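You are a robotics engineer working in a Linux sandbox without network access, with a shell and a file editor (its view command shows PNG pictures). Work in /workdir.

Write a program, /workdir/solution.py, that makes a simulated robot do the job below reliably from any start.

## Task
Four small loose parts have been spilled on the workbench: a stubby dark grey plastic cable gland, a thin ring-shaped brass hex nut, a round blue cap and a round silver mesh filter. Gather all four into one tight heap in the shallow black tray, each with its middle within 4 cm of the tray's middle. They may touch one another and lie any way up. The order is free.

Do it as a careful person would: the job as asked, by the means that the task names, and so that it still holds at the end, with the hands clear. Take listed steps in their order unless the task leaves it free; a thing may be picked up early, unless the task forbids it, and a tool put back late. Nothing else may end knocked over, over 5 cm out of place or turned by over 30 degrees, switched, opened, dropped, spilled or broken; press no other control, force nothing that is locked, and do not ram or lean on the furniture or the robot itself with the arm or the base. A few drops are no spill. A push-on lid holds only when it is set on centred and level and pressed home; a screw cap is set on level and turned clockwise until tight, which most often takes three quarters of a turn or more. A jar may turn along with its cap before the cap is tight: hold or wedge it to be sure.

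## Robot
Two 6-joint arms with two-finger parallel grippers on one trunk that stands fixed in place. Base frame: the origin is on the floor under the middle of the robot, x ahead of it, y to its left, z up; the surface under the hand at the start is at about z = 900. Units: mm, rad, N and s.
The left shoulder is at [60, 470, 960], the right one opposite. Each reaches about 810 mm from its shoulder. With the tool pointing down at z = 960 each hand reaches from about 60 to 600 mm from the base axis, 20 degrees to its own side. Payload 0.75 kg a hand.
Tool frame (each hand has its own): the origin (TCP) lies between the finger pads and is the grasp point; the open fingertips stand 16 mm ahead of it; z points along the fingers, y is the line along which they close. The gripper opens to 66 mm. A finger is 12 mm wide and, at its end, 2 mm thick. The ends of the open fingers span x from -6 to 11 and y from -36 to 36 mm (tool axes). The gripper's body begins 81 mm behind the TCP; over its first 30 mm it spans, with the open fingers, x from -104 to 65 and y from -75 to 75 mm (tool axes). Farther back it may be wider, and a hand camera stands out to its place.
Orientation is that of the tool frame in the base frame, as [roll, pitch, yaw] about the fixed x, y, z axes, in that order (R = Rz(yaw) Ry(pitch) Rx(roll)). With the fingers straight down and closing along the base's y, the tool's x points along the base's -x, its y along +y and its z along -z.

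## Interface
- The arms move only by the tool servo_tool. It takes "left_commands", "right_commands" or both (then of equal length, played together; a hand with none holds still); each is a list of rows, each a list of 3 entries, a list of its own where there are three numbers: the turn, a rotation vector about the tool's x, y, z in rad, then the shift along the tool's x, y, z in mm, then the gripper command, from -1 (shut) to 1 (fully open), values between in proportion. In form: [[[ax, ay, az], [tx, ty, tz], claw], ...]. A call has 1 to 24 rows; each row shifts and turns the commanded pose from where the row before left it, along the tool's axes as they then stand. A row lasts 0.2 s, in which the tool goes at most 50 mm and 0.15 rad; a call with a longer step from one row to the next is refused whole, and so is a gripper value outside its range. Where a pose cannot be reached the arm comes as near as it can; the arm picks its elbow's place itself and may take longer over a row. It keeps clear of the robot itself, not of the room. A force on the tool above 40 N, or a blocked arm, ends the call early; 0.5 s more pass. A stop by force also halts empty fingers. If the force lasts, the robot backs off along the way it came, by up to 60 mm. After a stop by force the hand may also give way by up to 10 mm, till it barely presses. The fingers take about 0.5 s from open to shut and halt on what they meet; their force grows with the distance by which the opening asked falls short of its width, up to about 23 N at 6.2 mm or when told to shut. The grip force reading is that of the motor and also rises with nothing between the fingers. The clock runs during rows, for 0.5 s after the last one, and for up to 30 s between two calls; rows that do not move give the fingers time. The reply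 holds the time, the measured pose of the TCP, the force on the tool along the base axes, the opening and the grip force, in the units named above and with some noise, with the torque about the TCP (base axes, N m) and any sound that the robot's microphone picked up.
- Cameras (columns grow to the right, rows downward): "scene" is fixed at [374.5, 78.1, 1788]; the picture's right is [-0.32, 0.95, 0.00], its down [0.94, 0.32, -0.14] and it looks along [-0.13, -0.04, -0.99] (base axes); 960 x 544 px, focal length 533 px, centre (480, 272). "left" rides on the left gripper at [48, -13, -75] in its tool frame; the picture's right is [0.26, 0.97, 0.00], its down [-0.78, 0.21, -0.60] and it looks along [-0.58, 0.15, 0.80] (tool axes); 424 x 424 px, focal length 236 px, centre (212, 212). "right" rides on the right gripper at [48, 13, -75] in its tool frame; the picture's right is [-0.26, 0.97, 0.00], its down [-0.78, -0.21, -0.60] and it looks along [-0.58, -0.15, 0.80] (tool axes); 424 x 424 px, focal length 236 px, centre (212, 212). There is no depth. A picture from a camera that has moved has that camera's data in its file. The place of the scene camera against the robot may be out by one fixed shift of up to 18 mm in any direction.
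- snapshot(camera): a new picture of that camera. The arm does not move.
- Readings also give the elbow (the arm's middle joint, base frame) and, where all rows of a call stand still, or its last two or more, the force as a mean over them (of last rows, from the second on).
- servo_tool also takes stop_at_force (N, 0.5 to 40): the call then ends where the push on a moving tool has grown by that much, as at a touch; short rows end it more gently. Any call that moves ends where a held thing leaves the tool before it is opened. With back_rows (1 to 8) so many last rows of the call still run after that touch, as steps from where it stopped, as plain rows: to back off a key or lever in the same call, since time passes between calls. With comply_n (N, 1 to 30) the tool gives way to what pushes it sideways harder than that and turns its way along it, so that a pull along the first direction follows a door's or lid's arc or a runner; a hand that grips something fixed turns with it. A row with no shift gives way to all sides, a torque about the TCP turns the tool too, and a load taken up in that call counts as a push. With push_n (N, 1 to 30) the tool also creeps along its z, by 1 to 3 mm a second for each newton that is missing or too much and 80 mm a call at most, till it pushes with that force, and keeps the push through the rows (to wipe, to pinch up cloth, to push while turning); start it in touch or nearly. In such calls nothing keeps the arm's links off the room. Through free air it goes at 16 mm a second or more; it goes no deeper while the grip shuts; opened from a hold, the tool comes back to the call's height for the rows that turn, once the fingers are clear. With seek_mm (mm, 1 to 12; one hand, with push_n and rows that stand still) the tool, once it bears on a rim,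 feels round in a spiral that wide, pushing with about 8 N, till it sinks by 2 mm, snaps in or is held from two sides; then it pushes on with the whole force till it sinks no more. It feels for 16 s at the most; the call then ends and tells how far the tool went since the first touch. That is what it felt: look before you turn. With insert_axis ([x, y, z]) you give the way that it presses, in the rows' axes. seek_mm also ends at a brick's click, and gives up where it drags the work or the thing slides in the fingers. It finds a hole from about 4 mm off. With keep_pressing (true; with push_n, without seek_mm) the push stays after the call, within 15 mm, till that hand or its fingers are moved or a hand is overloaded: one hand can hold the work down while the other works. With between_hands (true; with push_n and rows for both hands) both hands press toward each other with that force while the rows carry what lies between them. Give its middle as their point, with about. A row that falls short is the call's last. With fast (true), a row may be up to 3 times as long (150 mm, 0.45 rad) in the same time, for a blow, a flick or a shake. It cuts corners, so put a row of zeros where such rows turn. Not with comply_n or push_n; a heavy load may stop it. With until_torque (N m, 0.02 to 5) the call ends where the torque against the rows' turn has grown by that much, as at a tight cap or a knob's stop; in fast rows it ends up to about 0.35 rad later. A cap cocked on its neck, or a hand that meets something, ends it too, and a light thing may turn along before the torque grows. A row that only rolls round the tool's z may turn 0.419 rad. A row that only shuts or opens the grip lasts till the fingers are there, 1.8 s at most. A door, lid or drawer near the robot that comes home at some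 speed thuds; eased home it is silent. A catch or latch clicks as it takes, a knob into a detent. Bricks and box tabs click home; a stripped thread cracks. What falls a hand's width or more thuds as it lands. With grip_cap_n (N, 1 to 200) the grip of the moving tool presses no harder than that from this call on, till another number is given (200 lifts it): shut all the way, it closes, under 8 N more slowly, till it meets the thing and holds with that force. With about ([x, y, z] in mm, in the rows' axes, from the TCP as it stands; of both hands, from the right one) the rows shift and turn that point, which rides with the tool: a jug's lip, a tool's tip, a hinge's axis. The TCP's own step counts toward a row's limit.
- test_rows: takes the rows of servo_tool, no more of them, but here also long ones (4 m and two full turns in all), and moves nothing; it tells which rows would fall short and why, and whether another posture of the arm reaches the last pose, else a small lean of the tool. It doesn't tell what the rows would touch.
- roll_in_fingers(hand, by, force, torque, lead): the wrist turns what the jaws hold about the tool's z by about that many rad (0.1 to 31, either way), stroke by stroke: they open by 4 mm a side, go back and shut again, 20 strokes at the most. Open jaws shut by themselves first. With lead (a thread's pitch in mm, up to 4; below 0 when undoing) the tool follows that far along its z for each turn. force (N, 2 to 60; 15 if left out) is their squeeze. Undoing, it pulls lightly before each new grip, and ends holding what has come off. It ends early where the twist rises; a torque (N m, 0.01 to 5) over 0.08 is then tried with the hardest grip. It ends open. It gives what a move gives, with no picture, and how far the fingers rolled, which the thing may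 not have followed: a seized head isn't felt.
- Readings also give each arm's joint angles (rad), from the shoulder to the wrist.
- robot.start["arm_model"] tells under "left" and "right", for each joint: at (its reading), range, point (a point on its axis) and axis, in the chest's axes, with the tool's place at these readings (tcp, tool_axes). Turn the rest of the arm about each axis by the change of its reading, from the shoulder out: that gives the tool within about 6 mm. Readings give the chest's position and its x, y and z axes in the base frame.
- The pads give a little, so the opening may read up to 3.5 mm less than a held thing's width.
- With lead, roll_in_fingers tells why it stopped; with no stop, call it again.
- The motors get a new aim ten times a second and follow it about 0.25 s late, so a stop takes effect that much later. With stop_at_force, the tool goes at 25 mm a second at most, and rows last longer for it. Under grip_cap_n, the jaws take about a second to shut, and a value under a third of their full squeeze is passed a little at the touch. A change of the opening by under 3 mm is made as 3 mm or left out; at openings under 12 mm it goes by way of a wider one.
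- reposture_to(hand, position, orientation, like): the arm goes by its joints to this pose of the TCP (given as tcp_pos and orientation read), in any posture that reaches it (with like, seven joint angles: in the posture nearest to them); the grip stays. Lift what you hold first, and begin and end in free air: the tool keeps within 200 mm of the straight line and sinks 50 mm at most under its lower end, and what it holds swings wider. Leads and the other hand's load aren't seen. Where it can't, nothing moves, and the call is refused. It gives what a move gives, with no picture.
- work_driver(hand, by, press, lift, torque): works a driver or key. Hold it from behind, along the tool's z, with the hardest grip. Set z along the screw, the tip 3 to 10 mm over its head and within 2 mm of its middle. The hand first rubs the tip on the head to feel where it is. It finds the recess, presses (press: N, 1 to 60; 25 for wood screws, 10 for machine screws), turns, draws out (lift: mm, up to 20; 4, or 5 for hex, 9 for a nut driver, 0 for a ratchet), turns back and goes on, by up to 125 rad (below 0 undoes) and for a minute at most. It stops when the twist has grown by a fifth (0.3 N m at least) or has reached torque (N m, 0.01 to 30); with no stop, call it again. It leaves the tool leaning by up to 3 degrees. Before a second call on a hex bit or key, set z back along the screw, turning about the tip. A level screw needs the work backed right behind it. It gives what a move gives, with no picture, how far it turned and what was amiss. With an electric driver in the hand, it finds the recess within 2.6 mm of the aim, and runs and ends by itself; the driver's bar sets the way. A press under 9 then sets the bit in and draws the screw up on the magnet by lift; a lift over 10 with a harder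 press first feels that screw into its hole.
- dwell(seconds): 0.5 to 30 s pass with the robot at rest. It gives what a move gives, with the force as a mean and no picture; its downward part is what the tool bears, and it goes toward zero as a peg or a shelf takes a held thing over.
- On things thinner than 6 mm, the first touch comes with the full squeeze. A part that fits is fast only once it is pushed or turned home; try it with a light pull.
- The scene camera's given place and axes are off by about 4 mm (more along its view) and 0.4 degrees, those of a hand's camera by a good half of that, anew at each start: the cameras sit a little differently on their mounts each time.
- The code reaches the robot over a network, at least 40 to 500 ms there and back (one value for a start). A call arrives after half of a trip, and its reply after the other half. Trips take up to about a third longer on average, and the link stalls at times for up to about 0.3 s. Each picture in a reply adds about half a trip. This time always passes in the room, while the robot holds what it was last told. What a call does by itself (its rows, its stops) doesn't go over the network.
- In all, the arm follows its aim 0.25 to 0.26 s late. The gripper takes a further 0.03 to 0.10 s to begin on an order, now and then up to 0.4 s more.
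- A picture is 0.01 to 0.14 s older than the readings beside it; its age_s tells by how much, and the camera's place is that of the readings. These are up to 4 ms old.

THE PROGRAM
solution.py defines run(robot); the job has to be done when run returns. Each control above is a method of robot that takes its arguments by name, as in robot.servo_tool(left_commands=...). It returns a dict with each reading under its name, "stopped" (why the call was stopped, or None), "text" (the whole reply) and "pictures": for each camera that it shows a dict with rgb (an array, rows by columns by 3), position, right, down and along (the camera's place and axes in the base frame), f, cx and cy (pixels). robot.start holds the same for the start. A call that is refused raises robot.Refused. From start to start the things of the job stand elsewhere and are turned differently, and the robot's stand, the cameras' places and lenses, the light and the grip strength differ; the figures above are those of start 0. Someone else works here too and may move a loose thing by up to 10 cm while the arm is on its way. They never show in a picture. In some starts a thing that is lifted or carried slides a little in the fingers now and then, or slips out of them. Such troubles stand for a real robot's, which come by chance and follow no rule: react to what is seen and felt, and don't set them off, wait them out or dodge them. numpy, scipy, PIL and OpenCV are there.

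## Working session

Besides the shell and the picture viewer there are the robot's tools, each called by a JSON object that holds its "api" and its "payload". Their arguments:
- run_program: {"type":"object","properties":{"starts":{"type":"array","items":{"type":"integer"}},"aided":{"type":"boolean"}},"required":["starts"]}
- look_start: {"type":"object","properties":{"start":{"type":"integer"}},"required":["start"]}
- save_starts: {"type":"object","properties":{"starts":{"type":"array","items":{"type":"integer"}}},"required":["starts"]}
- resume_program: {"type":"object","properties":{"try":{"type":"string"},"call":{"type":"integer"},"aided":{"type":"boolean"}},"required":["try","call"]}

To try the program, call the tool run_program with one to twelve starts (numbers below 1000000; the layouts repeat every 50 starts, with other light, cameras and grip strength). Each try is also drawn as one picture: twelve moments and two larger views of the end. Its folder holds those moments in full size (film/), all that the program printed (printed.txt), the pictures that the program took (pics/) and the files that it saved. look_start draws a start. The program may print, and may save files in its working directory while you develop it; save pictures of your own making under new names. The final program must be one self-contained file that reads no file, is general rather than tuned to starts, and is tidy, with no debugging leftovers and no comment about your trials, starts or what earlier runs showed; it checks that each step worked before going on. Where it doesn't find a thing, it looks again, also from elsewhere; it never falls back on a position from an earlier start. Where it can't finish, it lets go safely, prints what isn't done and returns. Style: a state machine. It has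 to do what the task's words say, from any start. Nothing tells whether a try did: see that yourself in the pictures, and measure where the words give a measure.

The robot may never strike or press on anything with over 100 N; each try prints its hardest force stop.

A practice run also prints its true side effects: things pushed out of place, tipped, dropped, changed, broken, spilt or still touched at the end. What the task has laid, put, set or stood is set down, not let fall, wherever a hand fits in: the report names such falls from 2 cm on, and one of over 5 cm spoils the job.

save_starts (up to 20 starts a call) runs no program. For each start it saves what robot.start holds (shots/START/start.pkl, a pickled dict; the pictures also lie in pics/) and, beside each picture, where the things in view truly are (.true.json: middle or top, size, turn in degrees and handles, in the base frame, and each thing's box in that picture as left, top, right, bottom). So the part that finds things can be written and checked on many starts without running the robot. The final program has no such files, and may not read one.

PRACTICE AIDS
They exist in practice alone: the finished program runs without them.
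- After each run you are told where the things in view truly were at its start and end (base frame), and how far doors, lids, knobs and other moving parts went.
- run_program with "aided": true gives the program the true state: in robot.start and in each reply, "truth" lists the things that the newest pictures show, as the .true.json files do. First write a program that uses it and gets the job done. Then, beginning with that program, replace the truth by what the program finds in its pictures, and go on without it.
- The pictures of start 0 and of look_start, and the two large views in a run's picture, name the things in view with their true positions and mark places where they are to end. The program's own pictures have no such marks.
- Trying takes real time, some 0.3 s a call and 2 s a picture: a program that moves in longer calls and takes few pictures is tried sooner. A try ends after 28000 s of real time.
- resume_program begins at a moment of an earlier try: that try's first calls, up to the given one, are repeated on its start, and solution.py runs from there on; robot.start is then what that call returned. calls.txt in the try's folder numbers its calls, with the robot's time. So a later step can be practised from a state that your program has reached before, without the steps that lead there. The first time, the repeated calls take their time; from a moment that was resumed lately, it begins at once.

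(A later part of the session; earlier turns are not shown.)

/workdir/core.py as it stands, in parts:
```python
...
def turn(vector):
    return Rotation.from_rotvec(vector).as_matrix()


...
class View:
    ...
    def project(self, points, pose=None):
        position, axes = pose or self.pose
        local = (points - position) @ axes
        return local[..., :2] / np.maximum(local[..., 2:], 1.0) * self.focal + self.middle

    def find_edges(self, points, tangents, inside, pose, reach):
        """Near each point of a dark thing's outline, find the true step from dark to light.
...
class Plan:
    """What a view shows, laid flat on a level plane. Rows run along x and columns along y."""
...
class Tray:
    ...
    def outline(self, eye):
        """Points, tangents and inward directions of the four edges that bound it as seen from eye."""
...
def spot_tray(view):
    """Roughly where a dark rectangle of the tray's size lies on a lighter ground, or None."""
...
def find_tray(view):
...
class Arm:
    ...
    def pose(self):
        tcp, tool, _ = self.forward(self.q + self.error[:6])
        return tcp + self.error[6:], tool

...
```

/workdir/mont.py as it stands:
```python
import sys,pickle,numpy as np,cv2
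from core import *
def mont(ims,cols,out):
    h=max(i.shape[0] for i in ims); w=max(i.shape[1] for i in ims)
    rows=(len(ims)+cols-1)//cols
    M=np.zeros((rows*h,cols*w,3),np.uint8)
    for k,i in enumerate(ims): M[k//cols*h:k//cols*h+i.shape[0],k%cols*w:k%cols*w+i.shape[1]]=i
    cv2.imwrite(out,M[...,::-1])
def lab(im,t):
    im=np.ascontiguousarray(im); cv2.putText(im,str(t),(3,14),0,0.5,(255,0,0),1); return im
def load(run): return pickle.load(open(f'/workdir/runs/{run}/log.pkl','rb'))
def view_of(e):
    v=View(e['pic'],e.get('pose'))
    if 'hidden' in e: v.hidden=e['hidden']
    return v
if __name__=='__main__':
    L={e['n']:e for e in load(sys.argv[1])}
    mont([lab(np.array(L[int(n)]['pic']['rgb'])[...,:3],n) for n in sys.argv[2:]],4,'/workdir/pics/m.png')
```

```bash
cd /workdir; for k in 4 6; do echo == $k; grep -E 'SURVEY|CHOOSE|!!|sight|calib |RECOVER' runs/007_start$k/dev.txt | cut -c1-200 | head -44; done; grep -h 'calib ' runs/007_*/dev.txt | cut -c1-110; for k in 2 3 5 7 11 17; do grep SURVEY runs/007_start$k/dev.txt | tail -1; done
```

```text
== 4
SURVEY 4 t11 tray [350.0, 201.0] cap[-46.0, -288.0]/292:0.8 filter[-29.0, -386.0]/387:0.7 nut[72.0, 173.0]/187:1.2 gland[-48.0, 157.0]/164:1.3 
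CHOOSE 4 t11 blue cap left pick lean 16 goal [-22.0, 14.0] lean 0 
  calib 6 left True [0.4, -0.3, -0.1, 1.5, -0.2, -0.8] [-4.4, 0.7, 0.1] mount [-1.4, 1.9, 1.5]
  calib 8 left True [-0.2, -0.0, 0.0, 1.6, -0.4, -1.4] [-7.1, -1.1, 2.4] mount [-1.4, 1.9, 1.5]
  sight 10 z 900.0 [301.9, -81.9] corner 0 doubt 0.6 off [-12.4, -0.0] 
  sight 13 z 900.0 [302.2, -81.8] corner 0 doubt 0.9 off [-0.1, 0.4] 
  sight 19 z 900.6 [301.9, -81.8] corner 0 doubt 2.1 off [0.7, -0.4] 
SURVEY 33 t61 tray [353.0, 200.0] cap[-25.0, 14.0]/29:1.4 filter[-31.0, -385.0]/386:0.7 nut[70.0, 174.0]/187:1.2 gland[-50.0, 158.0]/166:1.4 ERR [-3.0, 2.0] [-1.0, -7.0] [-2.0, 5.0] [-4.0, 4.0] 
CHOOSE 33 t61 mesh filter right pick lean 0 goal [-51.0, -204.0] lean 0 
  calib 36 right True [0.7, 0.0, 0.0, -2.6, -1.0, -0.4] [-11.0, -3.5, -2.0] mount [2.3, -1.0, -4.9]
  calib 38 right False [0.7, 0.0, 0.0, -2.6, -1.0, -0.4] [-11.0, -3.5, -2.0] mount [2.3, -1.0, -4.9]
  sight 40 z 900.0 [318.7, -179.5] corner 0 doubt 0.5 off [-3.3, 5.7] 
  sight 45 z 900.0 [318.6, -179.5] corner 0 doubt 0.5 off [-0.9, -1.4] 
  sight 52 z 898.0 [319.2, -178.9] corner 0 doubt 0.4 off [0.5, 0.4] 
SURVEY 65 t117 tray [353.0, 200.0] cap[-25.0, 14.0]/29:1.4 filter[-49.0, -206.0]/211:0.6 nut[70.0, 174.0]/187:1.2 gland[-50.0, 158.0]/166:1.4 ERR [-1.0, 1.0] [-1.0, -4.0] [0.0, 4.0] [-2.0, 3.0] 
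CHOOSE 65 t117 brass nut left pick lean 0 goal [-14.0, -22.0] lean 0 
  sight 67 z 900.0 [422.8, 370.8] corner 56 doubt 0.6 off [-0.3, -2.4] 
  sight 70 z 900.0 [423.5, 370.6] corner 56 doubt 0.6 off [-0.9, 0.1] 
  sight 76 z 900.6 [423.2, 370.6] corner 56 doubt 0.8 off [0.6, -0.9] 
SURVEY 92 t160 tray [353.0, 200.0] cap[-25.0, 14.0]/29:1.4 filter[-49.0, -205.0]/211:0.6 nut[-15.0, -22.0]/27:1.0 gland[-50.0, 158.0]/166:1.4 ERR [-1.0, 1.0] [-1.0, -3.0] [-2.0, 1.0] [-2.0, 3.0] 
CHOOSE 92 t160 cable gland left pick lean 0 goal [14.0, 22.0] lean 0 
  sight 94 z 900.0 [304.7, 356.3] corner 32 doubt 0.7 off [-3.1, -1.9] 
  sight 97 z 900.0 [304.4, 356.0] corner 36 doubt 1.1 off [-0.7, -0.2] 
  sight 103 z 900.0 [301.0, 358.9] corner 16 doubt 5.5 off [3.8, 0.0] 
  sight 111 z 900.3 [301.0, 358.9] corner 16 doubt 5.5 off [-0.4, 0.1] the cable gland is not where it was seen
STRADDLE 111 t184  !! the cable gland is not where it was seen
RECOVER 111 t184  
SURVEY 115 t192 tray [353.0, 200.0] cap[-25.0, 14.0]/29:1.4 filter[-49.0, -205.0]/211:0.6 nut[-15.0, -22.0]/27:1.0 gland[-50.0, 158.0]/166:1.4 ERR [-1.0, 1.0] [-1.0, -3.0] [-2.0, 1.0] [-2.0, 3.0] 
CHOOSE 115 t192 mesh filter left pick lean 0 goal [22.0, -14.0] lean 0 
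  sight 118 z 900.0 [301.4, -1.5] corner 0 doubt 0.2 off [4.1, -0.3] 
  sight 121 z 900.0 [301.4, -1.5] corner 0 doubt 0.3 off [-0.9, -0.7] 
  sight 127 z 900.3 [303.1, -0.6] corner 0 doubt 3.3 off [-0.1, 2.1] 
SURVEY 140 t234 tray [353.0, 200.0] cap[-25.0, 14.0]/29:1.4 filter[25.0, -18.0]/31:1.0 nut[-15.0, -22.0]/27:1.0 gland[-50.0, 159.0]/166:1.4 ERR [-1.0, 2.0] [2.0, -0.0] [-2.0, 1.0] [-2.0, 4.0] 
CHOOSE 140 t234 cable gland left pick lean 0 goal [14.0, 22.0] lean 0 
  sight 142 z 900.0 [304.8, 356.2] corner 32 doubt 0.7 off [-3.6, -2.9] 
  sight 145 z 900.0 [304.5, 356.3] corner 36 doubt 1.2 off [-0.8, -0.3] 
  sight 151 z 900.5 [300.8, 358.0] corner 16 doubt 5.0 off [4.4, 0.2] 
  sight 160 z 900.6 [300.3, 359.1] corner 28 doubt 5.7 off [1.7, 0.5] 
SURVEY 175 t284 tray [353.0, 200.0] cap[-24.0, 12.0]/27:1.5 filter[25.0, -17.0]/30:1.0 nut[-15.0, -22.0]/27:1.1 gland[27.0, 21.0]/34:2.0 ERR [-2.0, 1.0] [2.0, 0.0] [-2.0, 0.0] [5.0, 1.0] 
CHOOSE 175 t284  
== 6
SURVEY 3 t11 tray [475.0, -80.0] cap[-120.0, -115.0]/166:0.9 filter[-66.0, -141.0]/156:0.4 nut[-53.0, 281.0]/286:0.6 gland[-93.0, 238.0]/255:0.7 
CHOOSE 3 t11 blue cap right pick lean 0 goal [-17.0, 20.0] lean 6 
  calib 6 right True [-1.8, 0.1, 0.1, 4.3, -0.6, -1.0] [6.6, -17.4, -2.1] mount [-2.8, 0.1, -1.5]
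  calib 8 right True [-2.2, 2.3, -1.9, 2.1, -1.6, -2.0] [-16.3, -14.3, 7.3] mount [-2.7, 0.1, -1.5]
  sight 10 z 900.0 [354.6, -190.2] corner 0 doubt 0.5 off [-3.0, 2.0] 
  sight 13 z 900.0 [354.6, -191.3] corner 0 doubt 0.4 off [-0.1, -1.1] 
  sight 20 z 897.8 [355.2, -192.2] corner 0 doubt 0.8 off [0.7, -1.9] 
SURVEY 35 t74 tray [475.0, -80.0] cap[-12.0, 23.0]/27:1.3 filter[-66.0, -142.0]/156:0.4 nut[-53.0, 281.0]/286:0.5 gland[-93.0, 238.0]/255:0.7 ERR [1.0, -1.0] [-1.0, -4.0] [-2.0, 6.0] [-3.0, 5.0] 
CHOOSE 35 t74 mesh filter right pick lean 0 goal [17.0, -20.0] lean 6 
  sight 38 z 900.0 [407.1, -220.7] corner 0 doubt 0.3 off [2.7, 1.4] 
  sight 43 z 900.0 [406.9, -221.6] corner 0 doubt 0.4 off [-0.5, -0.1] 
  sight 50 z 896.4 [408.4, -222.4] corner 0 doubt 0.2 off [-0.0, -0.5] 
SURVEY 65 t132 tray [475.0, -80.0] cap[-12.0, 23.0]/26:1.3 filter[23.0, -6.0]/24:1.0 nut[-53.0, 281.0]/286:0.6 gland[-93.0, 238.0]/255:0.7 ERR [1.0, -1.0] [0.0, 0.0] [-2.0, 6.0] [-3.0, 5.0] 
CHOOSE 65 t132 brass nut left pick lean 0 goal [-20.0, -17.0] lean 40 
  calib 68 left True [-0.1, 0.3, 0.1, 1.4, 0.5, -1.2] [8.1, -2.1, 0.4] mount [3.1, 0.1, -2.4]
  calib 70 left True [-1.4, 0.9, -0.4, 1.6, 0.8, -2.4] [-2.4, -9.2, 4.4] mount [3.2, 0.0, -2.4]
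  sight 72 z 900.0 [419.8, 195.9] corner 4 doubt 0.8 off [1.0, -5.5] 
  sight 75 z 900.0 [418.9, 196.7] corner 4 doubt 1.0 off [0.2, 0.1] 
  sight 82 z 897.1 [419.8, 196.8] corner 4 doubt 1.3 off [-0.5, 0.7] 
CARRY 85 t176  !! stopped in row 14 (left hand): the held thing left the tool; the commanded pose is now the measured one
RECOVER 86 t178  
SURVEY 90 t188 tray [475.0, -80.0] cap[-12.0, 23.0]/26:1.2 filter[23.0, -6.0]/24:1.0 nut[-23.0, 70.0]/74:0.8 gland[-93.0, 238.0]/255:0.7 ERR [1.0, -1.0] [0.0, 0.0] [-1.0, 0.0] [-3.0, 5.0] 
CHOOSE 90 t188 cable gland left pick lean 0 goal [20.0, 17.0] lean 40 
  sight 93 z 900.0 [380.4, 153.1] corner 8 doubt 0.8 off [-4.7, -7.0] 
  sight 96 z 900.0 [380.1, 153.6] corner 16 doubt 0.7 off [1.5, -0.4] 
  sight 103 z 897.5 [379.5, 155.6] corner 4 doubt 3.6 off [1.6, -0.5] 
SURVEY 118 t244 tray [475.0, -81.0] cap[-10.0, 22.0]/25:1.2 filter[24.0, -6.0]/25:1.0 nut[-21.0, 70.0]/73:0.7 gland[31.0, 18.0]/35:1.0 ERR [1.0, 0.0] [1.0, 1.0] [-0.0, 1.0] [6.0, 4.0] 
CHOOSE 118 t244 brass nut right pick lean 16 goal [-20.0, -17.0] lean 0 
  sight 121 z 902.0 [453.8, -10.7] corner 56 doubt 0.7 off [-22.3, 0.8] the brass nut is not where it was seen
APPROACH 121 t255  !! the brass nut is not where it was seen
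RECOVER 121 t255  
SURVEY 124 t264 tray [475.0, -81.0] cap[-10.0, 22.0]/25:1.3 filter[24.0, -6.0]/25:1.0 nut[-22.0, 70.0]/73:0.7 gland[31.0, 18.0]/35:1.0 ERR [2.0, 0.0] [2.0, 1.0] [0.0, 1.0] [7.0, 4.0] 
CHOOSE 124 t264 cable gland right pick lean 16 goal [5.0, -26.0] lean 2 
  sight 127 z 902.0 [505.8, -62.9] corner 0 doubt 1.0 off [-19.9, -2.2] the cable gland is not where it was seen
APPROACH 127 t274  !! the cable gland is not where it was seen
RECOVER 127 t274  
SURVEY 130 t283 tray [475.0, -81.0] cap[-10.0, 22.0]/25:1.3 filter[24.0, -6.0]/25:1.0 nut[-21.0, 70.0]/73:0.7 gland[31.0, 18.0]/35:1.0 ERR [2.0, 0.0] [2.0, 1.0] [1.0, 1.0] [7.0, 4.0] 
CHOOSE 130 t283 brass nut right pick lean 16 goal [-20.0, -17.0] lean 0 
  sight 133 z 902.0 [453.9, -10.7] corner 56 doubt 0.7 off [-21.9, 0.2] the brass nut is not where it was seen
APPROACH 133 t293  !! the brass nut is not where it was seen
RECOVER 133 t293  
SURVEY 136 t302 tray [475.0, -81.0] cap[-10.0, 22.0]/25:1.3 filter[24.0, -6.0]/25:1.0 nut[-21.0, 70.0]/73:0.7 gland[31.0, 18.0]/35:1.0 ERR [2.0, 0.0] [2.0, 1.0] [1.0, 1.0] [7.0, 4.0] 
CHOOSE 136 t302 cable gland right pick lean 16 goal [5.0, -26.0] lean 2 
  sight 139 z 902.0 [505.8, -62.9] corner 0 doubt 1.0 off [-20.1, -0.7] the cable gland is not where it was seen
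  calib 6 left True [-1.7, -0.3, -0.2, 5.7, -0.3, 2.3] [6.3, 10.9, 0.5] mount [0.5, 1.4, -0.6]
  calib 8 left True [-1.7, -0.9, 0.5, 5.8, -0.9, 2.4] [6.7, 12.0, -1.6] mount [0.5, 1.4, -0.6]
  calib 7 right True [-0.2, -0.1, -0.0, 1.9, 0.7, -2.2] [6.4, -3.1, 1.2] mount [2.5, -2.8, -3.6]
  calib 9 right True [-0.6, 0.0, -0.0, 2.0, 0.5, -2.6] [2.5, -1.4, 2.3] mount [2.5, -2.7, -3.5]
  calib 67 left True [-0.3, -0.3, -0.0, 1.5, 0.8, -2.1] [4.2, 5.4, 1.4] mount [0.3, -0.2, 4.8]
  calib 69 left True [-0.7, -0.1, -0.2, 1.6, 0.7, -2.5] [-0.4, 3.0, 2.4] mount [0.3, -0.2, 4.8]
  calib 7 right True [1.7, -0.1, -0.2, -5.1, -1.2, 0.6] [-11.9, 11.0, -1.0] mount [2.1, -2.3, -1.3]
  calib 9 right True [1.4, -0.0, -0.1, -5.3, -1.5, 0.3] [-17.6, 13.2, -0.8] mount [2.1, -2.2, -1.3]
  calib 64 left True [0.5, -0.4, -0.1, -0.4, -0.7, -2.5] [-7.6, 9.2, -1.6] mount [5.8, 0.5, -3.2]
  calib 66 left True [-0.2, -0.3, 0.1, -0.6, -1.2, -3.2] [-15.7, 5.5, -0.2] mount [5.8, 0.4, -3.2]
  calib 7 right True [-0.1, -0.4, -0.1, -0.4, -0.2, 2.6] [-6.7, -1.3, 0.1] mount [-0.4, -0.4, 0.4]
  calib 9 right True [-0.6, 0.0, -0.4, -0.7, -0.6, 2.0] [-14.2, 0.4, 1.1] mount [-0.4, -0.4, 0.4]
  calib 64 left True [-0.3, 0.0, 0.2, 0.8, 1.7, 0.7] [2.8, 0.2, 2.1] mount [0.9, 0.2, -0.1]
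  calib 66 left True [-0.8, -0.0, 0.4, 0.8, 1.6, 0.3] [-1.0, -2.4, 2.2] mount [0.9, 0.2, -0.1]
  calib 6 left True [0.4, -0.3, -0.1, 1.5, -0.2, -0.8] [-4.4, 0.7, 0.1] mount [-1.4, 1.9, 1.5]
  calib 8 left True [-0.2, -0.0, 0.0, 1.6, -0.4, -1.4] [-7.1, -1.1, 2.4] mount [-1.4, 1.9, 1.5]
  calib 36 right True [0.7, 0.0, 0.0, -2.6, -1.0, -0.4] [-11.0, -3.5, -2.0] mount [2.3, -1.0, -4.9]
  calib 38 right False [0.7, 0.0, 0.0, -2.6, -1.0, -0.4] [-11.0, -3.5, -2.0] mount [2.3, -1.0, -4.9]
  calib 7 left True [-0.7, -0.1, -0.0, 1.6, 0.3, 2.6] [1.8, -0.2, 0.9] mount [2.5, 3.0, -0.7]
  calib 9 left True [-0.8, 0.1, 0.0, 1.6, -0.2, 2.5] [-2.0, -0.3, 2.9] mount [2.5, 3.0, -0.7]
  calib 6 right True [-1.8, 0.1, 0.1, 4.3, -0.6, -1.0] [6.6, -17.4, -2.1] mount [-2.8, 0.1, -1.5]
  calib 8 right True [-2.2, 2.3, -1.9, 2.1, -1.6, -2.0] [-16.3, -14.3, 7.3] mount [-2.7, 0.1, -1.5]
  calib 68 left True [-0.1, 0.3, 0.1, 1.4, 0.5, -1.2] [8.1, -2.1, 0.4] mount [3.1, 0.1, -2.4]
  calib 70 left True [-1.4, 0.9, -0.4, 1.6, 0.8, -2.4] [-2.4, -9.2, 4.4] mount [3.2, 0.0, -2.4]
  calib 6 right True [0.7, -0.4, -0.3, 0.9, -1.2, -1.8] [-6.5, -5.4, -1.5] mount [-2.9, -1.0, 5.7]
  calib 8 right True [0.7, -0.5, 0.1, 0.9, -1.5, -1.8] [-6.8, -5.5, -0.5] mount [-3.0, -1.0, 5.8]
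  calib 61 left True [-0.1, -0.4, -0.0, 1.3, 0.6, 1.1] [-4.6, 4.1, 0.7] mount [3.9, -2.8, -2.8]
  calib 63 left True [-0.0, -0.3, 0.2, 1.1, 0.3, 1.2] [-6.0, 4.1, 1.7] mount [3.9, -2.8, -2.9]
SURVEY 116 t229 tray [427.0, -9.0] cap[-16.0, 14.0]/21:1.1 filter[30.0, -15.0]/34:1.0 nut[-9.0, -26.0]/27:1.0 gland[31.0, 16.0]/35:1.8 ERR [-1.0, 1.0] [3.0, -0.0] [-0.0, 0.0] [7.0, 0.0] 
SURVEY 118 t209 tray [428.0, -3.0] cap[-14.0, 25.0]/29:1.4 filter[27.0, -15.0]/31:1.0 nut[-16.0, -19.0]/24:1.3 gland[23.0, 20.0]/31:1.4 ERR [0.0, 2.0] [3.0, -0.0] [0.0, 0.0] [7.0, 1.0] 
SURVEY 112 t193 tray [482.0, 92.0] cap[-24.0, 19.0]/31:1.4 filter[19.0, -14.0]/24:1.0 nut[-17.0, -22.0]/28:0.9 gland[24.0, 23.0]/34:1.7 ERR [-0.0, -1.0] [1.0, 1.0] [-1.0, -1.0] [6.0, 3.0] 
SURVEY 116 t219 tray [393.0, 14.0] cap[-21.0, 22.0]/30:1.1 filter[23.0, -19.0]/30:1.0 nut[-21.0, -17.0]/28:1.7 gland[19.0, 19.0]/27:1.0 ERR [-5.0, 4.0] [2.0, 0.0] [-4.0, 3.0] [1.0, 3.0] 
SURVEY 138 t232 tray [456.0, 130.0] cap[-21.0, 16.0]/26:1.4 filter[21.0, -14.0]/25:1.0 nut[-15.0, -22.0]/27:0.8 gland[23.0, 25.0]/34:2.9 ERR [-2.0, 1.0] [1.0, 1.0] [-1.0, 0.0] [5.0, 3.0] 
SURVEY 120 t198 tray [424.0, 29.0] cap[-9.0, 16.0]/18:1.2 filter[25.0, -15.0]/29:1.0 nut[-13.0, -24.0]/27:1.3 gland[26.0, 18.0]/32:2.0 ERR [-1.0, -2.0] [2.0, -0.0] [-1.0, -2.0] [5.0, 3.0] 
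```

```bash
cd /workdir; python - <<'EOF'
from mont import *
ims=[]
for r,n in(('006_start0',83),('006_start0',104),('006_start0',111),('007_start4',103),('007_start6',127),('007_start6',121),('007_start4',76),('007_start6',96)):
    e=[e for e in load(r) if e['n']==n][0]
    v=view_of(e); T=e['truth']; off=e['tray']['xy']-T['antistatic tray']['centre'][:2]
    g=np.array(T['cable gland']['centre'],float); g[:2]+=off
    c=v.project(g); rgb=np.array(e['pic']['rgb'])[...,:3]
    d=np.linalg.norm(g-v.pose[0]); h=int(236*24/d*1.3)
    im=cv2.getRectSubPix(rgb,(2*h,2*h),tuple(map(float,np.clip(c,0,423))))
    im=cv2.resize(im,(320,320),interpolation=cv2.INTER_CUBIC); ims.append(lab(np.uint8((im/255)**0.6*255),n))
for k in (2,3,5,11):
    e=[e for e in load(f'007_start{k}') if e['cam']=='scene'][-1]
    v=view_of(e); t=find_tray(v); p=Plan(v,t.xy-56,t.xy+56,0.35); print(v.pose[0]-np.r_[t.xy,900])
    ims.append(np.uint8(np.clip(p.colour,0,1)**0.7*255))
mont(ims,4,'pics/m.png')
EOF
python mont.py 007_start6 6 8 68 70; cp pics/m.png pics/m2.png; python - <<'EOF'
import sys; sys.path.insert(0,'/workdir')
from mont import *
ims=[]
for r,n in(('006_start0',83),('006_start0',104),('006_start0',111),('007_start4',103),('007_start6',127),('007_start6',121),('007_start4',76),('007_start6',96)):
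    e=[e for e in load(r) if e['n']==n][0]
    v=view_of(e); T=e['truth']; off=e['tray']['xy']-T['antistatic tray']['centre'][:2]
    g=np.array(T['cable gland']['centre'],float); g[:2]+=off
    c=v.project(g); rgb=np.array(e['pic']['rgb'])[...,:3]
    d=np.linalg.norm(g-v.pose[0]); h=int(236*24/d*1.3)
    im=cv2.getRectSubPix(rgb,(2*h,2*h),tuple(map(float,np.clip(c,0,423))))
    im=cv2.resize(im,(320,320),interpolation=cv2.INTER_CUBIC); ims.append(lab(np.uint8((im/255)**0.6*255),n))
for k in (2,3,5,11):
    e=[e for e in load(f'007_start{k}') if e['cam']=='scene'][-1]
    v=view_of(e); t=find_tray(v); p=Plan(v,t.xy-56,t.xy+56,0.35)
    ims.append(np.uint8(np.clip(p.colour,0,1)**0.7*255))
mont(ims,4,'/workdir/pics/m.png')
EOF
```

```text
[109.74315104 -97.4242054  844.1       ]
[ -19.12315796 -167.76352285  884.5       ]
[ 11.76575005 206.86658702 876.3       ]
[118.97786496  64.92210205 823.5       ]
```

View /workdir/pics/m.png

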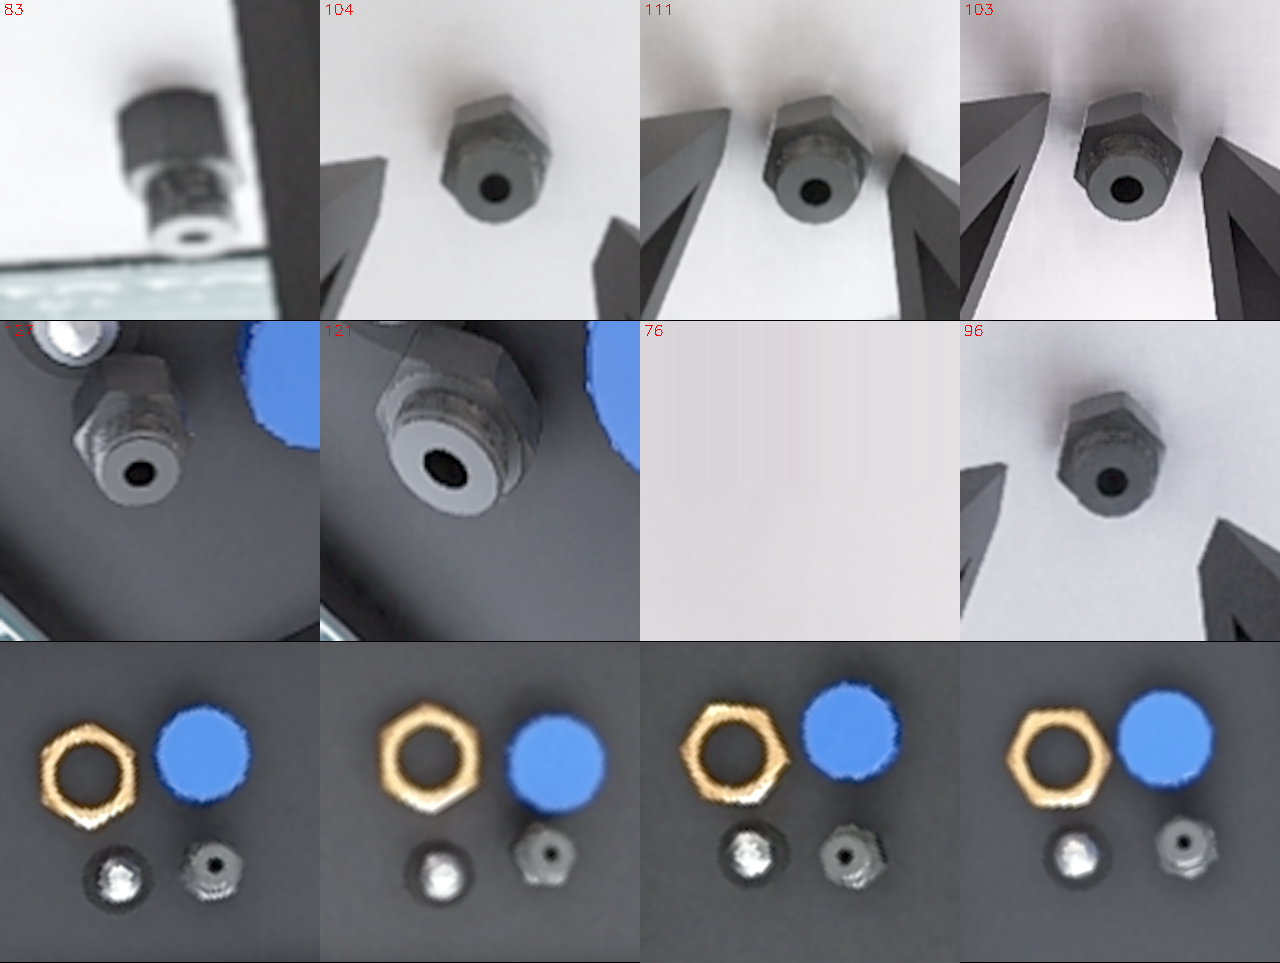

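View /workdir/pics/m2.png

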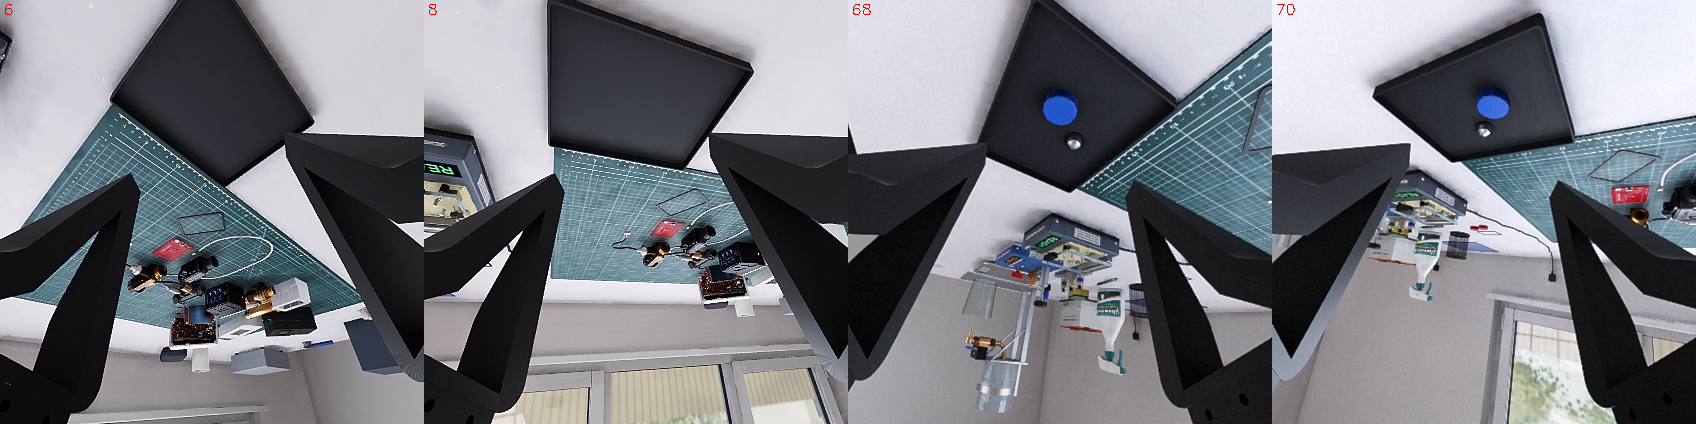

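```bash
cd /workdir; cat > t_ov.py <<'EOF'
import sys
from mont import *
import core
run_=sys.argv[1]; ims=[]
L={e['n']:e for e in load(run_)}
for n in map(int,sys.argv[2:]):
    e=L[n]; v=view_of(e); tray=Tray(**e['tray']); ap=spot_tray(v); print(ap,tray)
    rgb=np.ascontiguousarray(np.array(e['pic']['rgb'])[...,:3]); im=cv2.resize(rgb[:230],None,fx=2,fy=2)
    if ap:
      pos,ax=v.pose; prior=np.diag(1/np.r_[12,12,6,.05,.05,.05]); tcp=e['hand'][0]
      cam=lambda c:(tcp+c[:3]+turn(c[3:])@(pos-tcp),turn(c[3:])@ax)
      change=np.r_[tray.xy-ap.xy,np.zeros(4)]
      for reach in (24,12,6,3,3):
        o=tray.outline(cam(change)[0])
        if reach==24:
            for p in v.project(o[0],cam(change)): cv2.circle(im,tuple(np.int32(p*2+.5)),2,(255,255,0),-1)
        misses,found=v.find_edges(*o,cam(change),reach)
        fit=least_squares(lambda c:np.r_[2*misses(cam(c)),prior@c],change,loss='soft_l1',f_scale=reach/3,x_scale=[1,1,1,.01,.01,.01]); change=fit.x
        print(reach,change[:3].round(1),np.degrees(change[3:]).round(1),found.reshape(4,-1).sum(1),np.percentile(abs(fit.fun[:-6])/2,[50,90]).round(2))
      for p,f in zip(v.project(o[0],cam(change)),found): cv2.circle(im,tuple(np.int32(p*2+.5)),2,(255,0,0) if f else (0,0,255),-1)
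    ims.append(lab(im,n))
mont(ims,2,'pics/m.png')
EOF
python t_ov.py 007_start6 6 8 68 70
```

```text
Tray(xy=array([474., -76.]), yaw=np.float64(1.6057029118347832)) Tray(xy=array([474.98003457, -80.39334471]), yaw=np.float64(1.5784124980350505))
24 [ 13.  -14.6   0.2] [2.5 3.2 0.6] [14 17 16 16] [0.37 0.82]
12 [ 10.4 -16.2  -1.4] [3.1 2.5 0.4] [14 17 16 16] [0.21 0.74]
6 [  9.5 -17.   -2.1] [3.4 2.2 0.4] [14 17 16 16] [0.17 0.72]
3 [  9.1 -17.1  -2.2] [3.4 2.1 0.4] [14 17 16 18] [0.19 0.69]
3 [  9.5 -17.1  -2.1] [3.4 2.2 0.4] [14 17 16 19] [0.19 0.63]
Tray(xy=array([470., -84.]), yaw=np.float64(1.53588974175501)) Tray(xy=array([474.98003457, -80.39334471]), yaw=np.float64(1.5784124980350505))
24 [-7.   7.7  7.4] [-1.8 -2.7  0.5] [17 18 20 20] [0.13 0.27]
12 [-7.   7.3  7.4] [-1.7 -2.7  0.5] [17 18 20 20] [0.1  0.22]
6 [-6.9  7.5  7.5] [-1.8 -2.7  0.5] [17 18 20 20] [0.09 0.22]
3 [-6.9  7.4  7.5] [-1.7 -2.7  0.5] [17 18 20 20] [0.08 0.21]
3 [-6.9  7.5  7.5] [-1.8 -2.7  0.5] [17 18 20 20] [0.09 0.21]
Tray(xy=array([482., -80.]), yaw=np.float64(1.6057029118347832)) Tray(xy=array([475.03710861, -79.99306068]), yaw=np.float64(1.5786397523725486))
24 [ 4.3 -3.7 -3.6] [-0.1  1.2 -1.2] [20 19 18 20] [0.09 0.31]
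12 [ 5.2 -3.7 -3.1] [ 0.   1.5 -1.4] [19 18 18 20] [0.14 0.29]
6 [ 4.6 -3.6 -3.4] [-0.1  1.3 -1.3] [19 18 18 20] [0.13 0.29]
3 [ 4.5 -3.6 -3.5] [-0.1  1.2 -1.3] [19 18 18 20] [0.12 0.31]
3 [ 4.5 -3.6 -3.5] [-0.1  1.2 -1.3] [19 18 18 20] [0.13 0.29]
Tray(xy=array([478., -84.]), yaw=np.float64(1.53588974175501)) Tray(xy=array([475.03710861, -79.99306068]), yaw=np.float64(1.5786397523725486))
24 [ 1.4 -2.9  6.2] [1.9 1.  0.4] [20 20 20 20] [0.43 1.11]
12 [ 0.  -2.3  3.1] [1.4 0.1 0.6] [20 20 20 20] [0.13 0.48]
6 [-0.3 -2.1  2.4] [ 1.3 -0.1  0.6] [20 20 20 20] [0.11 0.35]
3 [-0.4 -2.   2.1] [ 1.2 -0.2  0.6] [20 20 20 20] [0.11 0.25]
3 [-0.5 -2.1  2.1] [ 1.2 -0.2  0.6] [20 20 20 20] [0.11 0.24]
```

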